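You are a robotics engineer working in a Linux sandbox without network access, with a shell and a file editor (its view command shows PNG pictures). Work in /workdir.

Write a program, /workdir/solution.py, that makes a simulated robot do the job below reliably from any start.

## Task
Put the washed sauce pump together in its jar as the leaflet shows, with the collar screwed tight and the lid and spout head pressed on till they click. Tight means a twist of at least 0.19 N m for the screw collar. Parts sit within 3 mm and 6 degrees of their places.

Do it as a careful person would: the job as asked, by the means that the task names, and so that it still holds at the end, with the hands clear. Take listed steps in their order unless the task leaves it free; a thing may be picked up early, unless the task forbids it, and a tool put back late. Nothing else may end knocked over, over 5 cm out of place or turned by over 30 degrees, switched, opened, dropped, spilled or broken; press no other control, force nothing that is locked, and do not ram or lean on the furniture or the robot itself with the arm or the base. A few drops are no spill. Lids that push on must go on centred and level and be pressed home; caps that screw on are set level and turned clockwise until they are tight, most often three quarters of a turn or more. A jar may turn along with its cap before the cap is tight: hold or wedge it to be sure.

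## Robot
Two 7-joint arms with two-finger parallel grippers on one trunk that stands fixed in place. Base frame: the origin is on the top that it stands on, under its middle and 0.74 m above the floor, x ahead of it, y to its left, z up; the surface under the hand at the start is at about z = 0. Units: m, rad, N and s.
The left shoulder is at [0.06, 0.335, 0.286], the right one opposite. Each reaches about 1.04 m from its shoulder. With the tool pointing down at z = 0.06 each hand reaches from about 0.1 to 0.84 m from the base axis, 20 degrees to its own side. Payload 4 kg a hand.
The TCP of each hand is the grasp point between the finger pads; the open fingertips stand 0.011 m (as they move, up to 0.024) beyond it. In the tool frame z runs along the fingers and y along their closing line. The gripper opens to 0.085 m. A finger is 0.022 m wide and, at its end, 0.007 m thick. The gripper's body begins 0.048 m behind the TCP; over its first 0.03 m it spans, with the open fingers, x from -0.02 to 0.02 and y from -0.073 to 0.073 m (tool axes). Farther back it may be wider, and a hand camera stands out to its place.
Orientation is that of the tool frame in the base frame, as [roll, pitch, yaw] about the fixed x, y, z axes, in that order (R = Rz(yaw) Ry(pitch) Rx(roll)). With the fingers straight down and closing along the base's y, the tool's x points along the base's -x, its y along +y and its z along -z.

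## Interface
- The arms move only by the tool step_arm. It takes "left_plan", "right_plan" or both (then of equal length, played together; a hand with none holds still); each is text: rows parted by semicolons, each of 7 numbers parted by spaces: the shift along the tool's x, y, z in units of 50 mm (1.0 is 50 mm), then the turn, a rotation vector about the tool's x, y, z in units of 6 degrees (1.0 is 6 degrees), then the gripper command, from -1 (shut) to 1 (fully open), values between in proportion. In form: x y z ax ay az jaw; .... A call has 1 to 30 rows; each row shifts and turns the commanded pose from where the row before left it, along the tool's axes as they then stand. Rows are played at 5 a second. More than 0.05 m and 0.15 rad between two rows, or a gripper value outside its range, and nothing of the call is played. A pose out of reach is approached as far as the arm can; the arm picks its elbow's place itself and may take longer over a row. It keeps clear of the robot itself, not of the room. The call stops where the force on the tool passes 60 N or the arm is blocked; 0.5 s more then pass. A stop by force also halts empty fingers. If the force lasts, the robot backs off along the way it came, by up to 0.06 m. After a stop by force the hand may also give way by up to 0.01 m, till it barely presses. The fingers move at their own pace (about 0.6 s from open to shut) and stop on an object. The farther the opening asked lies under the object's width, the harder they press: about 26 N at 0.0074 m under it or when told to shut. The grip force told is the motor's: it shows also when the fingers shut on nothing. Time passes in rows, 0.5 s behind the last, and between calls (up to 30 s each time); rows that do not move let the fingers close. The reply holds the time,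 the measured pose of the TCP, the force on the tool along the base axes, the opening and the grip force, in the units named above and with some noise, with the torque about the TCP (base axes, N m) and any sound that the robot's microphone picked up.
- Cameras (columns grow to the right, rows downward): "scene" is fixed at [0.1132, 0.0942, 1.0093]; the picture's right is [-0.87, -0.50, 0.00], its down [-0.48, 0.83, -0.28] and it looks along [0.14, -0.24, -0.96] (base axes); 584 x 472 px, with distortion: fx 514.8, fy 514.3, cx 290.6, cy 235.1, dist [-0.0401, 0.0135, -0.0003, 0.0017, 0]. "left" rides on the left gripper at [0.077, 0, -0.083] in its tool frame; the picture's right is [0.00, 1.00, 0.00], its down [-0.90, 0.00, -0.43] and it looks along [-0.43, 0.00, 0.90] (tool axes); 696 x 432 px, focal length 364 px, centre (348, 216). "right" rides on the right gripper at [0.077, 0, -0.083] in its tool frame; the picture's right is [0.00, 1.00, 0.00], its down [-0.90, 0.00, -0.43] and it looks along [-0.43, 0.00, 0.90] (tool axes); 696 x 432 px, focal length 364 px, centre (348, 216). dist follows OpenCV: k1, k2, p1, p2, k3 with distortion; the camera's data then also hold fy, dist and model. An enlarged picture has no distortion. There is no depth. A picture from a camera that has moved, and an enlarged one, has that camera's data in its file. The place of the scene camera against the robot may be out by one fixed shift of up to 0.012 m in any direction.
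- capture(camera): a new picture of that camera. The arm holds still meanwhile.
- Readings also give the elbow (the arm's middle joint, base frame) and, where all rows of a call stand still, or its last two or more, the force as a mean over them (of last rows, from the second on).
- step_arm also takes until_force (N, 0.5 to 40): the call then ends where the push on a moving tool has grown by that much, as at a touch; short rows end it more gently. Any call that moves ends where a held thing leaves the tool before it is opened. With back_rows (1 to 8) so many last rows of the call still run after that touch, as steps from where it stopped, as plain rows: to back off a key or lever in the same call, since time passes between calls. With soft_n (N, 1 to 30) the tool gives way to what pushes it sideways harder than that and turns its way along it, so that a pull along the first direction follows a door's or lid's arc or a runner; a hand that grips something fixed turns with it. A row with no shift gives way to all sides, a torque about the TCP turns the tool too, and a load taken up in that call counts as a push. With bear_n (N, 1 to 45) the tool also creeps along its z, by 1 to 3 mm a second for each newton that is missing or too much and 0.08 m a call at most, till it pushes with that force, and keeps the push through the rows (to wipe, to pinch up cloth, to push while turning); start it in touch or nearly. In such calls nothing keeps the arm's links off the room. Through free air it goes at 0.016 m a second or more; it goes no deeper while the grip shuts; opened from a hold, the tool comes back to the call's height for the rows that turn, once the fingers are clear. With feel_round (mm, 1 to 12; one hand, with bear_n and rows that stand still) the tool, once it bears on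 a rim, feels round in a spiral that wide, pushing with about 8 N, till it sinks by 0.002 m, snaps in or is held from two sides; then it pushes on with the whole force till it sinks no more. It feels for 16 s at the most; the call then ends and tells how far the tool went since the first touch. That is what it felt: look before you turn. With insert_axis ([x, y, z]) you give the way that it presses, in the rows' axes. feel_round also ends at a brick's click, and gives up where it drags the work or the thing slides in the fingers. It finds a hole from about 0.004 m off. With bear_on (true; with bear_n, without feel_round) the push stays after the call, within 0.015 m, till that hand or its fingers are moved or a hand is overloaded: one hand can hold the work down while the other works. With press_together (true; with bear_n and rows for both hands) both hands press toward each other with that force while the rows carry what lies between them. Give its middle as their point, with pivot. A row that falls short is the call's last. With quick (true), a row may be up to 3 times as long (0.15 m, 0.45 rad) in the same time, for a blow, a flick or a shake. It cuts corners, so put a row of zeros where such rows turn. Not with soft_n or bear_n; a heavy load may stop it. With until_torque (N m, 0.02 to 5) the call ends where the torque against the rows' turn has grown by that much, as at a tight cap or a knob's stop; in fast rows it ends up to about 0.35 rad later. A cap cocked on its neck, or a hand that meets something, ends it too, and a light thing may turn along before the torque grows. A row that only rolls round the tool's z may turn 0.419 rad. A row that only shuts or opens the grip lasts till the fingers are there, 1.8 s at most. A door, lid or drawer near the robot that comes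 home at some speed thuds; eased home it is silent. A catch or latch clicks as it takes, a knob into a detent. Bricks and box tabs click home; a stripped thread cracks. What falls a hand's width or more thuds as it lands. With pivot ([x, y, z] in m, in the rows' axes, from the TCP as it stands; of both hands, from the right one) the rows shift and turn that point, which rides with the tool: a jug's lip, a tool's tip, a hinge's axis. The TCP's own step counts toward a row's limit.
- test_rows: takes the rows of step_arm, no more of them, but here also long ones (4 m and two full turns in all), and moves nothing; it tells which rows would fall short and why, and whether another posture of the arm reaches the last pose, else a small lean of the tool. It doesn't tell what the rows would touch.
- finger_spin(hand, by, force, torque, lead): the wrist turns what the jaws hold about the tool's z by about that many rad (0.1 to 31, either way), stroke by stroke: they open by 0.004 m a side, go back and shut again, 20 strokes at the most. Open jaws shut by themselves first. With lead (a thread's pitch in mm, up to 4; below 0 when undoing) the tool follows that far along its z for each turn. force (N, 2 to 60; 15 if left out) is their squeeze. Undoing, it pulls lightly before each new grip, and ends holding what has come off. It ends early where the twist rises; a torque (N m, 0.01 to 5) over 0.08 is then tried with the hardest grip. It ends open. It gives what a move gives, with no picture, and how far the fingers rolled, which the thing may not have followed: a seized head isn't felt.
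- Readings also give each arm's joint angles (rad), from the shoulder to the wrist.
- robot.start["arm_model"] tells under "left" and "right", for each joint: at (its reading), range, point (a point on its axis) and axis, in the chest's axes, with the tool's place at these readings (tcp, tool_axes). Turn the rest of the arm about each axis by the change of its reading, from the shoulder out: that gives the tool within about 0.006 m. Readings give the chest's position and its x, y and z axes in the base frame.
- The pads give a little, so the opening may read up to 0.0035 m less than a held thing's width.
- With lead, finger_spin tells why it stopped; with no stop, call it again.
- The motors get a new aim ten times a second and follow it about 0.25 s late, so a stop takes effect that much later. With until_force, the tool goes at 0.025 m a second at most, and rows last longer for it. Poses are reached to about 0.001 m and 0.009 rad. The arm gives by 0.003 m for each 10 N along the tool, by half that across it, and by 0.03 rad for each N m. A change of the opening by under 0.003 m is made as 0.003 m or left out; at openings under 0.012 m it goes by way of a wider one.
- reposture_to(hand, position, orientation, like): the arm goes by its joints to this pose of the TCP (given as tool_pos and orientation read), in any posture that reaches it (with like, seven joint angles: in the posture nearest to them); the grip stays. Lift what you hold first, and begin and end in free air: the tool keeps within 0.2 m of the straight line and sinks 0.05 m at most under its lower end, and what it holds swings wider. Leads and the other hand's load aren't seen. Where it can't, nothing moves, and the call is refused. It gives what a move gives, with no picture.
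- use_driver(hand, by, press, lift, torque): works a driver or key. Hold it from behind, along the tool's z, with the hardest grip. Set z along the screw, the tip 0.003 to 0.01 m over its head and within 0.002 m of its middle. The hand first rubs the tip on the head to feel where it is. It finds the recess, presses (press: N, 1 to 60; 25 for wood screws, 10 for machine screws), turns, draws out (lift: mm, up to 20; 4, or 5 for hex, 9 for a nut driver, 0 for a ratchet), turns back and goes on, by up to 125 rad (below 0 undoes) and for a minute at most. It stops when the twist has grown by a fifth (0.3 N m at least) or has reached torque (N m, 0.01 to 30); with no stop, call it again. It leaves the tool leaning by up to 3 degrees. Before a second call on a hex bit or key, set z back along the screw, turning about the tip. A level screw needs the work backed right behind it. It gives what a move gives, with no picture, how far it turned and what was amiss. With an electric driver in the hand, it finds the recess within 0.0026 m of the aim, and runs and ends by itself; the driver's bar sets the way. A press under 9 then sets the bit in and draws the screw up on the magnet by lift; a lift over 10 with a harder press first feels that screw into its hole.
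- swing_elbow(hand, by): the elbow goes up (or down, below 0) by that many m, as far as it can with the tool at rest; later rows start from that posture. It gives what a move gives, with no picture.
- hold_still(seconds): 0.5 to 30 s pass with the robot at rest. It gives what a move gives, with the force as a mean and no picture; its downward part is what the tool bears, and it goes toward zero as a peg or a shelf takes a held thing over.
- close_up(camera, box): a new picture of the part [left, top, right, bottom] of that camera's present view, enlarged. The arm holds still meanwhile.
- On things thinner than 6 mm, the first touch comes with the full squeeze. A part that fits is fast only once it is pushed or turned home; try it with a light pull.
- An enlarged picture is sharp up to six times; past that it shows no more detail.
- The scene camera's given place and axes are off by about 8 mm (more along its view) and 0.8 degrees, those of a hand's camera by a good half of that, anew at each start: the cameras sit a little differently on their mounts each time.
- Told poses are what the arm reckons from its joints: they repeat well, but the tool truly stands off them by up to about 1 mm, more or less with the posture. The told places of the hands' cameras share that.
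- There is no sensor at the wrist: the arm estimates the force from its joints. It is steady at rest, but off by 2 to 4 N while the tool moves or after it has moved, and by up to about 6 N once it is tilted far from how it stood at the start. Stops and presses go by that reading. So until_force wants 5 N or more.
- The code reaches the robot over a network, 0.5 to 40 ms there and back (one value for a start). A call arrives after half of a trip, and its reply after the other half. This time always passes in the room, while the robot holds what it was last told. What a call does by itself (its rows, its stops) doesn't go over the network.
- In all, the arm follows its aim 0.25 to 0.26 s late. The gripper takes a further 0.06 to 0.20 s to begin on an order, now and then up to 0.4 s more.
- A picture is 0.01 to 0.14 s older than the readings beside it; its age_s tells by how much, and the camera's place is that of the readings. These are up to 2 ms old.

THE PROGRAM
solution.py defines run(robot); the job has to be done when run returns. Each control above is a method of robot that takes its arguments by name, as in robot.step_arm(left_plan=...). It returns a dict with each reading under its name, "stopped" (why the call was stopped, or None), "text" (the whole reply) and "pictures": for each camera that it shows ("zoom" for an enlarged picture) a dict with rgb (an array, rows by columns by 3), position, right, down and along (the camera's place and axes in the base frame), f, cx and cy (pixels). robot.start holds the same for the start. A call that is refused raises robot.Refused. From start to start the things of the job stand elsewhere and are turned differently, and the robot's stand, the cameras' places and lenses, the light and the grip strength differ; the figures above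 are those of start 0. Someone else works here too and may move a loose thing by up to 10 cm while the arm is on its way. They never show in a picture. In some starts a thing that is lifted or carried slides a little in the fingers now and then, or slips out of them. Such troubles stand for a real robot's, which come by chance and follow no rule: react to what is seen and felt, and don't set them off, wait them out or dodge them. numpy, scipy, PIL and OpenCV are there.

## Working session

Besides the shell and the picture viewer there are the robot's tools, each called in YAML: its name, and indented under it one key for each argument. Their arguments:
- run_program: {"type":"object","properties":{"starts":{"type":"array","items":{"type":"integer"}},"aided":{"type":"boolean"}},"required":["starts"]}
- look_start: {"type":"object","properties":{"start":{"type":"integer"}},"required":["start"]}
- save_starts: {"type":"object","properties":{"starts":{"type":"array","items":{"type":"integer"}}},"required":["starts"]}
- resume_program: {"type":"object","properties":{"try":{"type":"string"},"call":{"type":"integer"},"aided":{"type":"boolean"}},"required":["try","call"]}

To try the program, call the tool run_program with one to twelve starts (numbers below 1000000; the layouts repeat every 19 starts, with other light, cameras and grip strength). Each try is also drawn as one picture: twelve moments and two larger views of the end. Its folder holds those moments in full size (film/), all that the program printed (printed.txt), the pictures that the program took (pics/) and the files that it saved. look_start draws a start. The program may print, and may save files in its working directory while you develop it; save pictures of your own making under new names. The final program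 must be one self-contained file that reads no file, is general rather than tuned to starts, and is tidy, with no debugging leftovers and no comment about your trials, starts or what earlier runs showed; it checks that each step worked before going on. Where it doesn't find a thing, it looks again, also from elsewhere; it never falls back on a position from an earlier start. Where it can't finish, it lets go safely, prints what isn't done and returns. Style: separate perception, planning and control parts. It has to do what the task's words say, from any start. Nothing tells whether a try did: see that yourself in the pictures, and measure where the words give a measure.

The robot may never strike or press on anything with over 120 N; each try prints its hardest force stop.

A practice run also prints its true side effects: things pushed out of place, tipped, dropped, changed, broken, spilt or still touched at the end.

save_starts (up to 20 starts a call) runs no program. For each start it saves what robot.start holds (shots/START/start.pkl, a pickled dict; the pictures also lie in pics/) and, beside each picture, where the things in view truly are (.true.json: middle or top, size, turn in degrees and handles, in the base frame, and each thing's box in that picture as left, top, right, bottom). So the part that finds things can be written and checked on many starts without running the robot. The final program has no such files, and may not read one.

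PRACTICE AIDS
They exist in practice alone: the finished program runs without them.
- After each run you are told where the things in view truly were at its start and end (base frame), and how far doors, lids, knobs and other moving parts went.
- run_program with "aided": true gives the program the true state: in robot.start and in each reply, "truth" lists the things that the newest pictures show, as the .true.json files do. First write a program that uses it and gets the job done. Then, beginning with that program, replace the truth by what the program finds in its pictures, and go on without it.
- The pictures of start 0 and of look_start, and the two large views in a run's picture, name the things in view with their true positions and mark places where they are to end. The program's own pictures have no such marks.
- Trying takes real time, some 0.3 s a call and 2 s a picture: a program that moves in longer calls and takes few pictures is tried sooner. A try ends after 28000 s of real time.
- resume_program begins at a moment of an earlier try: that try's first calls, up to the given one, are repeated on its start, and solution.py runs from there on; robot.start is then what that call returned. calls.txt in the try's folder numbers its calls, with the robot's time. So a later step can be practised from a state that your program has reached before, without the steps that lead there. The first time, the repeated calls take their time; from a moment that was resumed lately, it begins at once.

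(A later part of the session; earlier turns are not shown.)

```bash
cd /workdir && for f in build spy hook drop lib show pic stats t15; do echo "#### $f"; cat dev/$f.py; done; ls runs | tail -30; du -sh runs; df -h /workdir | tail -1
```

```text
#### build
import glob,sys
# build.py [extra files...] -> solution.py
parts=[open(f).read() for f in sorted(glob.glob('/workdir/src/*.py'))]+[open(f).read() for f in sys.argv[1:]]
src='\n\n\n'.join(p.strip('\n') for p in parts)+'\n'
compile(src,'solution.py','exec')
open('/workdir/solution.py','w').write(src)
print(len(src.split('\n')),'lines')
#### spy
import pickle, time as _time
np.set_printoptions(precision=4, suppress=True, linewidth=200)
NAMES={'sauce jar':'jar','pump barrel':'barrel','valve ball':'ball','pump spring':'spring','pump plunger':'plunger','guide bush':'bush','portion ring':'ring','jar lid':'lid','screw collar':'collar','spout head':'spout','ball rest':'rest','leaflet':'leaflet'}
LOG=open('log.txt','w')
def log(*a): LOG.write(' '.join(map(str,a))+'\n'); LOG.flush()
class Spy:
    """Logs every call."""
    def __init__(s,robot):
        s._r=robot; s.start=robot.start; s.Refused=robot.Refused; s.T={}; s.n=0; s.npic=0; s.watch=[]; s.note(robot.start); s.t=0; s.h=None; s.side='left'
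    def note(s,r):
        t=r.get('truth')
        if t is None: return
        if isinstance(t,dict): t=t.get('things',t)
        for x in t:
            n=NAMES[x['name']]; o=s.T.get(n); s.T[n]=x
            if o and n not in s.watch and (np.linalg.norm(np.subtract(o['centre'],x['centre']))>0.0015 or abs(o['tilt']-x['tilt'])>1 or (n in('jar','lid','spout','collar') and abs(o['yaw']-x['yaw'])>1)):
                log('      ** moved',n,o['centre'],o['yaw'],o['tilt'],'->',x['centre'],x['yaw'],x['tilt'])
    def inhand(s,r):
        n=s.watch[0]; t=r.get('truth'); side=getattr(s,'side','left')
        if t is None: return
        if isinstance(t,dict): t=t.get('things',t)
        t=[x for x in t if NAMES[x['name']]==n]
        if not t: return
        t=t[0]; o=s.T.get(n)
        if r[side+'_grasp_force']>5 and r[side+'_opening']>0.004:
            R=Rotation.from_euler('xyz',r[side+'_orientation']).as_matrix(); h=R.T@(np.array(t['centre'])-r[side+'_tool_pos'])*1e3
            if getattr(s,'h',None) is not None and (np.linalg.norm(h-s.h[0])>1.9 or (abs(t['tilt']-s.h[1])>1 and n!='ball')): log('      ** slid',n,np.round(h-s.h[0],1),'tilt',s.h[1],t['tilt'],'Fz',r[side+'_force'][2],'z',r[side+'_tool_pos'][2]); s.h=None
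            if getattr(s,'h',None) is None: s.h=(h,t['tilt'])
        else:
            s.h=None
            if o and np.linalg.norm(np.subtract(o['centre'],t['centre'])[:2])>0.0025: log('      ** shifted',n,o['centre'],o['yaw'],'->',t['centre'],t['yaw'],t['tilt'],'tool',r[side+'_tool_pos'])
    def __getattr__(s,name):
        def call(**kw):
            s.n+=1
            r=getattr(s._r,name)(**kw)
            if s.watch and name in('step_arm','reposture_to'): s.inhand(r)
            side=kw.get('hand') or ('left' if 'left_plan' in kw else 'right' if 'right_plan' in kw else None)
            if side: s.side=side
            side=getattr(s,'side','left')
            if name not in('capture','close_up','test_rows'):
                extra=[l for l in r['text'].split('\n') if not l.startswith(('left_','right_','chest','time','left joints','right joints','stopped in','head pan'))]
                opts={k:v for k,v in kw.items() if k not in('left_plan','right_plan','hand','position','orientation','like','seconds')}
                f=lambda v,k=1,d=1:' '.join(f'{x*k:.{d}f}' for x in v)
                tr=' '.join(f"{n}:{f(s.T[n]['centre'],1e3,0)} y{s.T[n]['yaw']:.0f} t{s.T[n]['tilt']}" for n in s.watch if n in s.T)
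                s.note(r)
                tr=' '.join(f"{n}:{f(s.T[n]['centre'],1e3,0)} y{s.T[n]['yaw']:.0f} t{s.T[n]['tilt']}" for n in s.watch if n in s.T)
                log(f"  {s.n} {name[:4]} {side[0]} t{r['time']:.1f} p {f(r[side+'_tool_pos'],1e3)} F {f(r[side+'_force'])} Tz {r[side+'_ft_torque'][2]:.3f} w {r[side+'_opening']*1e3:.1f} g {r[side+'_grasp_force']:.0f}",opts or '',tr,'STOP '+('touch' if 'changed by as much' in r['stopped'] else r['stopped'][:110]) if r['stopped'] else '',' | '.join(extra))
            else: s.note(r); s.npic=s.n
            return r
        return call
#### hook
# ---- development hooks: logging and comparison with the truth ----
import traceback
_S={}; EMPTY_LOOK=False
def _tr(name):
    R=_S['robot']; t=R.T.get(name)
    return t
def _err(name,pose):
    t=_tr(name)
    if t is None or pose is None: return ''
    th=THINGS[name]; c=th.middle(pose)
    if name=='leaflet': c=transform(pose,[0.0965,0,0.1325])
    e=(c-np.array(t['centre']))*1e3; s=f" err {e[0]:.1f} {e[1]:.1f} {e[2]:.1f} tilt {np.degrees(tilt_of(pose)):.1f}/{t['tilt']}"
    if th.period and name!='spring': s+=f" dyaw {np.degrees(wrap(yaw_of(pose)-np.radians(t['yaw']+(90 if name=='leaflet' else 0)),th.period)):.1f}"
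    return s
def _name(thing): return next(n for n,t in THINGS.items() if t is thing)
_depth=[0]; _recs=[]
def _keep(kind,name,view,pose,fit,extra=None):
    sc=[(next((n for n,t in THINGS.items() if t.shape is sh or t.bulk is sh),'fix' if sh in(POST,TRUNK) else 'hand'),p) for sh,p in view.screens]
    _recs.append(dict(kind=kind,name=name,pic=getattr(view,'pic',None),pose=view.pose,f=view.focal,c=view.centre+.5,tt=getattr(view,'tt',0),screens=sc,opening=getattr(view,'opening',None),guess=pose,fit=(fit.pose,fit.support) if fit else None,truth=_tr(name) if name else None,extra=extra))
def _wrap_fit(fn):
    def f(thing,guess,view,*a):
        _depth[0]+=1; t0=_time.process_time()
        try: r=fn(thing,guess,view,*a)
        finally: _depth[0]-=1
        if not _depth[0]:
            n=_name(thing); d=(thing.middle(r.pose)-thing.middle(guess))*1e3
            log(f"   F {fn.__name__} {n} pic {view.pic} sup {r.support:.2f} d {d[0]:.1f} {d[1]:.1f} {d[2]:.1f}{_err(n,r.pose)} cpu {_time.process_time()-t0:.1f}")
            _keep(fn.__name__,n,view,guess,r,a)
        return r
    return f
def _wrap_quiet(fn,show):
    def f(*a):
        _depth[0]+=1; t0=_time.process_time()
        try: r=fn(*a)
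        finally: _depth[0]-=1
        if not _depth[0]: log('   F',fn.__name__,show(a,r),f'cpu {_time.process_time()-t0:.1f}')
        return r
    return f
fit_resting=_wrap_fit(fit_resting); fit_held=_wrap_fit(fit_held); fit_threaded=_wrap_fit(fit_threaded)
scan=_wrap_quiet(scan,lambda a,r:f"{_name(a[0])} views {len(a[2])} "+' ; '.join(f'{x.support:.2f}'+(_err(_name(a[0]),x.pose) or str(x.pose[:3,3])) for x in r[:2]))
rate=_wrap_quiet(rate,lambda a,r:f"{_name(a[0])} "+(f'{r.support:.2f}' if r else '-'))
calibrate=_wrap_quiet(calibrate,lambda a,r:f"n {len(a[2])} sup {r[1].support:.2f} shift {r[0][:3,3]*1e3} rot {rotvec_of(r[0][:3,:3])*1e3}{_err('jar',r[1].pose)}")
_cal=calibrate
def calibrate(thing,guess,views):
    r=_cal(thing,guess,views)
    for v in views: _keep('calib','jar',v.corrected(r[0]),guess,r[1],r[0])
    return r
face_label=_wrap_quiet(face_label,lambda a,r:f"yaw {np.degrees(yaw_of(r)):.1f} true {(_tr('jar') or {}).get('yaw')}")
_plan=lambda a,r:f"{a[0].name} {r[0].side} pitch {np.arccos(min(-r[0].tool[2,2],1)):.2f}/{np.arccos(min(-r[1][2,2],1)):.2f} cost {r[0].cost:.2f} open {r[0].opening:.3f} to {r[1][:3,3]}"
plan_insertion=_wrap_quiet(plan_insertion,_plan); plan_righting=_wrap_quiet(plan_righting,_plan)
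_cd=covers_dark
def covers_dark(barrel,view,radius,height):
    def b(radius,height):
        circle=np.array([radius*heading(a)+height*UP for a in np.linspace(0,2*np.pi,48)]); return np.median(sample(view.picture.rgb,view.project(transform(barrel,circle))[None]))
    log(f'   F bore pic {view.pic} ball {b(.004,.006)/b(.013,.1):.2f} spring {b(.0113,.026)/b(.013,.1):.2f}'); _keep('bore','barrel',view,barrel,None)
    return _cd(barrel,view,radius,height)
_pf=Bench.past_fingers
def _past(self,view):
    view.pic=_S['robot'].npic; view.opening=self.arm.opening; view.tt=self.cameras[self.side].table_tint; v=_pf(self,view)
    if abs(view.focal-self.cameras[self.side].lens.focal)<1: _keep('wide',None,v,None,None,dict(_S['robot'].T))
    return v
Bench.past_fingers=_past
_inst=Assembly.install
def _install(self,part):
    log('==',part.name,f'real {_time.time()-_S["t0"]:.0f} cpu {_time.process_time():.0f}'); _S['robot'].watch=[part.name]; _S['asm']=self
    if part.name=='ball' and EMPTY_LOOK:
        keep=self.bench.poses.get('ball'); self.bench.poses['ball']=self.bench.poses['barrel']; log('EMPTY',self.bench.look_along_axis(part,self.arm.roll) is not None); self.bench.poses['ball']=keep
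    return _inst(self,part)
Assembly.install=_install
_press=Assembly.press
def _pr(self,part,force):
    h=_press(self,part,force); log(f'   F felt {part.name} force {force} off {(h-part.home)*1e3:.1f}'); return h
Assembly.press=_pr
_print=print
def print(*a):
    log('!!',*a)
    if 'is in' not in str(a[0]): _print(*a)
_run=run
def run(robot):
    _S['robot']=R=Spy(robot); _S['t0']=_time.time(); log('== survey')
    try: _run(R)
    except Exception: _print(traceback.format_exc()[-900:]); log(traceback.format_exc())
    log('== end',f'real {_time.time()-_S["t0"]:.0f} cpu {_time.process_time():.0f}')
    pickle.dump(_recs,open('fits.pkl','wb'))
#### drop
# ---- test only: lets parts fall on purpose, to practise the recovery ----
_rng=[None]; _done=set(); DROP=dict(lid=.25,barrel=.6,ball=.3,spring=.6,plunger=.6,bush=.4,collar=.5,ring=.4,spout=.5)
_carry=Assembly.carry
def _dropping_carry(self,part,goal):
    if _rng[0] is None: _rng[0]=np.random.default_rng(int(abs(_S['robot'].start['left_tool_pos'][0])*1e5)+SEED)
    rng=_rng[0]
    if part.name not in _done:
        _done.add(part.name)
        if rng.random()<DROP[part.name]:
            body=transform(self.hold,part.thing.shape.surface); boxes=hand_boxes(self.grasp.width)+[Box(body.min(axis=0),body.max(axis=0))]
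            path=route(self.arm.side,raised(self.arm.aim,.03),goal,boxes,self.bench.obstacles(part.name))
            if path:
                rows=self.arm.line(path,self.CARRY_STEP); k=int(rng.uniform(6,len(rows)-2)) if rng.random()<.5 else int(rng.uniform(5,12))
                k=min(k,len(rows)-2,26); log('!! TEST DROP',part.name,k,len(rows))
                arm=self.arm; poses=[arm.aim]+rows[:k+3]; plan=[]
                for i,(a,b) in enumerate(zip(poses,poses[1:])):
                    arm.asked_opening=0 if i<k-1 else self.grasp.width+.012; plan.append(arm.row(a,b))
                arm.read(arm.robot.step_arm(**{arm.side+'_plan':'; '.join(plan)})); arm.aim=arm.pose
                arm.set_fingers(0); raise Trouble('test drop')
    return _carry(self,part,goal)
Assembly.carry=_dropping_carry
SEED=0
#### lib
import glob,pickle,sys,time,json,os
_src=''.join(open(f).read() for f in sorted(glob.glob('/workdir/src/*.py')))
exec(compile(_src,'all','exec'))
np.set_printoptions(precision=4, suppress=True, linewidth=200)
NAMES={'sauce jar':'jar','pump barrel':'barrel','valve ball':'ball','pump spring':'spring','pump plunger':'plunger','guide bush':'bush','portion ring':'ring','jar lid':'lid','screw collar':'collar','spout head':'spout','ball rest':'rest','leaflet':'leaflet'}
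def true_pose(t):
    n=NAMES[t['name']]; c=np.array(t['centre'],float); yaw=np.radians(t['yaw'])
    P=upright(c[0],c[1],0,yaw)
    if n=='spout': P=P@upright(0,0.036)
    if n=='leaflet': P=P@upright(0,0,0,np.pi/2)@upright(-0.0965,0)
    return P
def load(s,run='006'):
    T,recs=pickle.load(open(glob.glob(f'/workdir/runs/{run}_start{s}/recs.pkl')[0],'rb'))
    for r in recs: r['rgb']=cv2.imdecode(r['rgb'],1)
    return {NAMES[k]:true_pose(v) for k,v in T.items()},recs
def loadpic(f):
    p=json.load(open(f[:-4]+'.json')); p['rgb']=cv2.imread(f)[...,::-1].copy(); return p
def draw(view,items,scale=1,gain=1.0,spacing=1.2e-3):
    im=np.clip(view.picture.rgb[...,::-1]*gain,0,255).astype(np.uint8).copy()
    if scale!=1: im=cv2.resize(im,None,fx=scale,fy=scale,interpolation=cv2.INTER_CUBIC)
    for shape,pose in items:
        m=match_edges(shape,pose,view,0.4e-3,spacing)
        if not len(m.points): continue
        px=(view.project(transform(pose,m.points))+0.5)*scale-0.5
        for p,w in zip(px,m.weights):
            cv2.circle(im,tuple(np.rint(p*16).astype(int)),12,(0,255,0) if w>0.4 else (255,0,255),-1,cv2.LINE_AA,4)
    return im
def tile(ims,cols):
    ims=list(ims); H=max(i.shape[0] for i in ims);W=max(i.shape[1] for i in ims)
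    ims=[cv2.copyMakeBorder(i,0,H-i.shape[0],0,W-i.shape[1],0) for i in ims]
    while len(ims)%cols: ims.append(np.zeros_like(ims[0]))
    return np.vstack([np.hstack(ims[i:i+cols]) for i in range(0,len(ims),cols)])

a_=0.4458
MOUNT0=make_pose([0.077,0,-0.083],np.column_stack([[0,1,0],[-np.cos(a_),0,-np.sin(a_)],[-np.sin(a_),0,np.cos(a_)]]))
def records(run,start):
    d=glob.glob(f'/workdir/runs/*{run}_start{start}')[0]
    calls=[int(l.split()[0]) for l in open(d+'/calls.txt') if l.split()[-1] in('capture','close_up')]
    pics=sorted((f for f in glob.glob(d+'/pics/*.png') if not os.path.basename(f).startswith('000')),key=lambda f:int(os.path.basename(f).split('_')[0]))
    m=dict(zip(calls,pics)); recs=pickle.load(open(d+'/fits.pkl','rb'))
    for r in recs: r['file']=m.get(r['pic'])
    return recs
def view_of(r):
    v=View(dict(rgb=cv2.imread(r['file'])[...,::-1],f=r['f'],cx=r['c'][0],cy=r['c'][1]),r['pose'],r['tt'])
    sc=[]
    for n,p in r['screens']:
        if n=='hand': sc.append((Shape(*hand_boxes(r['opening'])[4:]),p))
        elif n!='fix': sc.append((THINGS[n].bulk or THINGS[n].shape,p))
    return v.behind(sc+FIXTURES)
#### show
import sys,re,glob
# show.py run start [section-regex] [line-regex]
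f=glob.glob(f'/workdir/runs/*{sys.argv[1]}_start{sys.argv[2]}/log.txt')[0]
sec=sys.argv[3] if len(sys.argv)>3 else '.'; pat=sys.argv[4] if len(sys.argv)>4 else '.'
on=sec=='.'
for l in open(f):
    if l.startswith('=='): on=bool(re.search(sec,l))
    l=re.sub(r"(left|right) joints allow a turn about the tool's z of: \[[^\]]*\]( \| )?",'',l.rstrip())
    l=re.sub(r"stopped in row \d+ \((left|right) hand\): the force on the tool changed by as much as was asked;[^|]*",'touch ',l)
    if on and (re.search(pat,l) or l.startswith('==')): print(l[:330])
#### pic
exec(open('/workdir/dev/lib.py').read())
# pic.py scale cols run:start:pic[:o] ...   (o = overlay)
scale,cols=float(sys.argv[1]),int(sys.argv[2]); ims=[]; cache={}
for a in sys.argv[3:]:
    run,start,pic,*o=a.split(':'); recs=cache.setdefault((run,start),None) or records(run,start); cache[(run,start)]=recs
    r=[r for r in recs if r['pic']==int(pic)][-1]
    im=draw(view_of(r),[(THINGS[r['name']].shape,r['fit'][0])] if o else [],max(scale,1),spacing=2e-3)
    if scale<1: im=cv2.resize(im,None,fx=scale,fy=scale,interpolation=cv2.INTER_AREA)
    cv2.putText(im,f"{start}:{pic} {r['kind']} {r['name']} {r['fit'][1] if r['fit'] else 0:.2f}",(3,14),0,0.45,(0,255,255),1); ims.append(im)
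cv2.imwrite('v/ov.png',tile(ims,cols))
#### stats
import sys,re,glob,collections,numpy as np
D=collections.defaultdict(list)
for pat in sys.argv[1:]:
  for f in sorted(glob.glob(f'/workdir/runs/{pat}*/log.txt')):
    sec=''
    for l in open(f):
        if l.startswith('=='): sec=l.split()[1]
        m=re.match(r'\s+F (fit_\w+) (\w+) pic (\d+) sup (\S+) d \S+ \S+ \S+ err (\S+) (\S+) (\S+) tilt (\S+)/(\S+)',l)
        if m and sec!='survey':
            e=np.array(m.group(5,6,7),float); good=np.linalg.norm(e[:2])<4 and abs(e[2])<6
            role='' if m[2]==sec else ' host'
            D[(m[2]+role,m[1][4:],'lying' if float(m[9])>30 and m[2]!='ball' else '',good)].append((float(m[4]),*e,f.split('/')[-2]+':'+m[3]))
for k in sorted(D):
    v=sorted(D[k]); a=np.array([x[:4] for x in v])
    if k[3]: print(f'{k[0]:13s}{k[1]:9s}{k[2]:6s} n {len(v):3d} sup {a[0,0]:.2f} {np.percentile(a[:,0],10):.2f} {np.median(a[:,0]):.2f}  xy rms {np.sqrt((a[:,1:3]**2).sum(1).mean()):.1f} max {np.hypot(a[:,1],a[:,2]).max():.1f} z {a[:,3].min():.1f} {a[:,3].mean():.1f} {a[:,3].max():.1f}  low {v[0][4]}')
    else: print(f'   FALSE {k[0]} {k[1]} {k[2]} n {len(v)}',' '.join(f'{x[0]:.2f}@{x[4]}' for x in v[::-1][:3]))
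#### t15
from lib import *
# planner over all layouts, from the truth
def truth(s):
    T={}
    for c in('left','right','scene'):
        for t in json.load(open(f'/workdir/shots/{s}/pics/000_{c}.true.json'))['things']: T[NAMES[t['name']]]=true_pose(t)
    return T
if __name__=='__main__':
  print([[round(leeway(s,p),2) for p in lookouts(s,True)] for s in SIDES])
  for s in map(int,sys.argv[1:]):
    T=truth(s); B=Bench.__new__(Bench); B.poses=dict(T); B.stack=['jar']; out=[]; t0=time.time()
    for p in PARTS:
        if p.name not in T: continue
        try:
            g,tool=plan_insertion(p,B.poses[p.name],T['jar'],B.top,B.obstacles(p.name))
            hold=inverse(g.tool)@B.poses[p.name]; body=transform(hold,p.thing.shape.surface)
            goal=raised(tool,B.top+.05-(tool@hold)[2,3]); path=route(g.side,raised(g.tool,.03),goal,hand_boxes(g.width)+[Box(body.min(0),body.max(0))],B.obstacles(p.name))
            out.append(f"{p.name[:3]} {g.side[0]}{np.arccos(-g.tool[2,2]):.1f} c{g.cost:.1f} n{len(path) if path else None}")
        except Trouble as e: out.append(p.name+' FAIL')
        B.poses[p.name]=raised(T['jar'],p.seat-p.thread); B.stack.append(p.name)
    print(s,len(T),[len(calibration_poses(x,T['jar'])) for x in SIDES],' | '.join(out),f'{time.time()-t0:.0f}s')
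015_start31
016_start30
016_start31
017_start30
017_start31
017_start32
018_start30
018_start31
018_start32
019_start30
020_start30
020_start31
020_start33
020_start34
020_start35
020_start36
020_start37
020_start38
020_start39
020_start40
020_start41
020_start42
021_start31
021_start34
021_start35
021_start36
021_start37
021_start39
021_start40
021_start41
2.2G	runs
/dev/vda        252G  3.6G   78G   5% /
```

```bash
cd /workdir && for s in 31 34 36 37 39 40 41; do echo "##### $s"; python3 dev/show.py 021 $s '.' '!!|\*\* moved|plan_righting' | cut -c1-170 | head -40; done
```

```text
##### 31
== survey
== lid real 221 cpu 41
!! The lid is in.
== barrel real 270 cpu 45
!! The barrel is in.
== ball real 309 cpu 48
!! The ball is in.
== spring real 336 cpu 50
!! TEST DROP spring 17 23
!! spring: test drop
   F plan_righting spring right pitch 0.78/0.80 cost 3.11 open 0.044 to [0.2991 0.1051 0.0474] cpu 0.4
!! The spring is in.
== plunger real 426 cpu 61
!! The plunger is in.
== bush real 456 cpu 63
!! TEST DROP bush 10 33
!! bush: test drop
   F plan_righting bush right pitch 0.78/0.79 cost 2.40 open 0.061 to [ 0.4678 -0.3122  0.0307] cpu 4.1
!! bush: it is no longer where it was seen
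   F plan_righting bush right pitch 0.78/0.79 cost 2.40 open 0.061 to [ 0.4687 -0.3114  0.0309] cpu 4.0
!! bush: it is no longer where it was seen
   F plan_righting bush right pitch 0.78/0.79 cost 2.40 open 0.061 to [ 0.4678 -0.3122  0.0307] cpu 4.0
!! bush: it is no longer where it was seen
   F plan_righting bush right pitch 0.78/0.79 cost 2.40 open 0.061 to [ 0.4678 -0.3122  0.0307] cpu 3.9
!! bush: it is no longer where it was seen
   F plan_righting bush right pitch 0.78/0.79 cost 2.40 open 0.061 to [ 0.4678 -0.3122  0.0307] cpu 4.1
!! bush: it is no longer where it was seen
   F plan_righting bush right pitch 0.78/0.79 cost 2.40 open 0.061 to [ 0.4677 -0.3123  0.0307] cpu 4.1
!! bush: it is no longer where it was seen
!! bush: it is no longer where it was seen
!! bush: it is no longer where it was seen
!! bush: it is no longer where it was seen
!! bush: it is no longer where it was seen
!! bush: it is no longer where it was seen
!! Stopped: the bush would not go in. Not put in: bush, collar, ring, spout.
== end real 801 cpu 121
##### 34
== survey
== lid real 209 cpu 40
!! The lid is in.
== barrel real 257 cpu 43
!! TEST DROP barrel 8 23
      ** moved ring [0.227, -0.174, 0.008] -168.0 0 -> [0.215, -0.175, 0.008] -177.0 0
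!! barrel: test drop
!! barrel: neither hand can take it where it lies
!! barrel: neither hand can take it where it lies
!! barrel: neither hand can take it where it lies
!! barrel: neither hand can take it where it lies
!! barrel: neither hand can take it where it lies
!! barrel: neither hand can take it where it lies
!! barrel: neither hand can take it where it lies
!! barrel: neither hand can take it where it lies
!! barrel: neither hand can take it where it lies
!! barrel: neither hand can take it where it lies
!! barrel: neither hand can take it where it lies
!! Stopped: the barrel would not go in. Not put in: barrel, ball, spring, plunger, bush, collar, ring, spout.
== end real 343 cpu 62
##### 36
== survey
== lid real 231 cpu 42
!! The lid is in.
== barrel real 275 cpu 45
!! TEST DROP barrel 5 27
      ** moved ring [0.51, 0.08, 0.008] 55.0 0 -> [0.45, 0.161, 0.008] 134.0 0
!! barrel: test drop
   F plan_righting barrel left pitch 0.52/1.02 cost 1.65 open 0.052 to [ 0.4099 -0.1112  0.0832] cpu 0.3
!! barrel: it found no way there; nothing moved
   F plan_righting barrel left pitch 0.52/1.00 cost 1.65 open 0.052 to [ 0.41   -0.1113  0.0834] cpu 0.4
!! barrel: it found no way there; nothing moved
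   F plan_righting barrel left pitch 0.52/1.01 cost 1.65 open 0.052 to [ 0.41   -0.1113  0.0834] cpu 0.3
!! barrel: it found no way there; nothing moved
   F plan_righting barrel left pitch 0.52/1.03 cost 1.86 open 0.052 to [ 0.4098 -0.1112  0.083 ] cpu 0.3
!! barrel: it found no way there; nothing moved
   F plan_righting barrel left pitch 0.52/1.01 cost 1.65 open 0.052 to [ 0.4099 -0.1114  0.0833] cpu 0.3
!! barrel: it found no way there; nothing moved
   F plan_righting barrel left pitch 0.52/1.01 cost 1.65 open 0.052 to [ 0.4099 -0.1114  0.0833] cpu 0.3
!! barrel: it found no way there; nothing moved
   F plan_righting barrel left pitch 0.52/1.01 cost 1.65 open 0.052 to [ 0.4099 -0.1114  0.0833] cpu 0.3
!! barrel: it found no way there; nothing moved
   F plan_righting barrel left pitch 0.52/1.01 cost 1.65 open 0.052 to [ 0.4098 -0.1115  0.0833] cpu 0.3
!! barrel: it found no way there; nothing moved
   F plan_righting barrel left pitch 0.52/1.01 cost 1.65 open 0.052 to [ 0.4098 -0.1115  0.0833] cpu 0.3
!! barrel: it found no way there; nothing moved
   F plan_righting barrel left pitch 0.52/1.01 cost 1.65 open 0.052 to [ 0.4097 -0.1117  0.0833] cpu 0.2
!! barrel: it found no way there; nothing moved
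   F plan_righting barrel left pitch 0.52/1.01 cost 1.78 open 0.052 to [ 0.4097 -0.1117  0.0833] cpu 0.3
!! barrel: it found no way there; nothing moved
!! Stopped: the barrel would not go in. Not put in: barrel, ball, spring, plunger, bush, collar, ring, spout.
== end real 591 cpu 67
##### 37
== survey
== lid real 215 cpu 40
!! The lid is in.
== barrel real 267 cpu 44
!! TEST DROP barrel 11 32
      ** moved bush [0.148, -0.275, 0.009] -27.0 0 -> [0.146, -0.268, 0.009] -28.0 0
      ** moved ring [0.266, -0.3, 0.008] 130.0 0 -> [0.267, -0.302, 0.008] 130.0 0
!! barrel: test drop
!! barrel: neither hand can take it where it lies
!! barrel: neither hand can take it where it lies
!! barrel: neither hand can take it where it lies
!! barrel: neither hand can take it where it lies
!! barrel: neither hand can take it where it lies
!! barrel: neither hand can take it where it lies
!! barrel: neither hand can take it where it lies
!! barrel: neither hand can take it where it lies
!! barrel: neither hand can take it where it lies
!! barrel: neither hand can take it where it lies
!! barrel: neither hand can take it where it lies
!! Stopped: the barrel would not go in. Not put in: barrel, ball, spring, plunger, bush, collar, ring, spout.
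== end real 353 cpu 58
##### 39
== survey
== lid real 222 cpu 41
!! TEST DROP lid 5 24
!! lid: test drop
!! The lid is in.
== barrel real 283 cpu 47
!! The barrel is in.
== ball real 330 cpu 51
!! TEST DROP ball 9 32
!! ball: test drop
!! The ball is in.
== spring real 377 cpu 56
!! TEST DROP spring 11 27
!! spring: test drop
!! spring: neither hand can take it where it lies
!! spring: neither hand can take it where it lies
!! Stopped: the spring is nowhere to be seen. Not put in: spring, plunger, bush, collar, ring, spout.
== end real 1059 cpu 298
##### 40
== survey
== lid real 214 cpu 41
!! lid: stopped in row 10 (right hand): the held thing left the tool; the commanded pose is now the measured one
!! The lid is in.
== barrel real 290 cpu 48
!! TEST DROP barrel 6 22
!! barrel: test drop
   F plan_righting barrel left pitch 0.26/1.26 cost 0.81 open 0.052 to [0.4284 0.1923 0.0798] cpu 0.3
!! barrel: stopped in row 2 (left hand): the arm was blocked (upper arm on something outside); the commanded pose is now the measured one
   F plan_righting barrel left pitch 0.26/1.27 cost 0.81 open 0.052 to [0.4284 0.1924 0.0796] cpu 0.3
!! barrel: stopped in row 30 (left hand): the arm was blocked (upper arm on something outside); the commanded pose is now the measured one
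   F plan_righting barrel left pitch 0.26/1.28 cost 0.81 open 0.052 to [0.4284 0.1924 0.0795] cpu 0.3
!! barrel: stopped in row 30 (left hand): the arm was blocked (upper arm on something outside); the commanded pose is now the measured one
   F plan_righting barrel left pitch 0.26/1.27 cost 0.81 open 0.052 to [0.4284 0.1923 0.0797] cpu 0.3
!! barrel: stopped in row 30 (left hand): the arm was blocked (upper arm on something outside); the commanded pose is now the measured one
   F plan_righting barrel left pitch 0.26/1.27 cost 0.81 open 0.052 to [0.4284 0.1924 0.0796] cpu 0.3
!! barrel: stopped in row 30 (left hand): the arm was blocked (upper arm on something outside); the commanded pose is now the measured one
   F plan_righting barrel left pitch 0.26/1.28 cost 0.81 open 0.052 to [0.4285 0.1923 0.0795] cpu 0.3
!! barrel: stopped in row 30 (left hand): the arm was blocked (upper arm on something outside); the commanded pose is now the measured one
   F plan_righting barrel left pitch 0.26/1.28 cost 0.81 open 0.052 to [0.4285 0.1923 0.0796] cpu 0.3
!! barrel: stopped in row 30 (left hand): the arm was blocked (upper arm on something outside); the commanded pose is now the measured one
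   F plan_righting barrel left pitch 0.26/1.28 cost 0.81 open 0.052 to [0.4286 0.1923 0.0795] cpu 0.3
!! barrel: stopped in row 5 (left hand): the held thing left the tool; the commanded pose is now the measured one
   F plan_righting barrel left pitch 0.26/1.27 cost 0.81 open 0.052 to [0.428  0.1926 0.0796] cpu 0.3
!! The barrel is in.
== ball real 632 cpu 76
!! TEST DROP ball 8 38
!! ball: test drop
!! The ball is in.
== spring real 674 cpu 80
      ** moved ball [0.368, 0.01, 0.029] -139.0 4 -> [0.368, 0.01, 0.029] -139.0 2
!! The spring is in.
== plunger real 702 cpu 82
!! TEST DROP plunger 8 26
!! plunger: test drop
   F plan_righting plunger left pitch 0.52/1.13 cost 1.68 open 0.032 to [ 0.4041 -0.2264  0.0686] cpu 0.4
!! plunger: it found no way there; nothing moved
   F plan_righting plunger left pitch 0.52/1.15 cost 1.99 open 0.032 to [ 0.4044 -0.2267  0.0683] cpu 0.5
!! plunger: it found no way there; nothing moved
   F plan_righting plunger left pitch 0.52/1.13 cost 1.96 open 0.032 to [ 0.4041 -0.2263  0.0686] cpu 0.4
##### 41
== survey
== lid real 215 cpu 40
!! The lid is in.
== barrel real 260 cpu 44
!! The barrel is in.
== ball real 291 cpu 47
!! The ball is in.
== spring real 320 cpu 49
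!! TEST DROP spring 26 31
!! spring: test drop
!! spring: neither hand can take it where it lies
!! spring: neither hand can take it where it lies
!! spring: neither hand can take it where it lies
!! spring: neither hand can take it where it lies
!! spring: neither hand can take it where it lies
!! spring: neither hand can take it where it lies
!! spring: neither hand can take it where it lies
!! spring: neither hand can take it where it lies
!! spring: neither hand can take it where it lies
!! spring: neither hand can take it where it lies
!! spring: neither hand can take it where it lies
!! Stopped: the spring would not go in. Not put in: spring, plunger, bush, collar, ring, spout.
== end real 442 cpu 92
```

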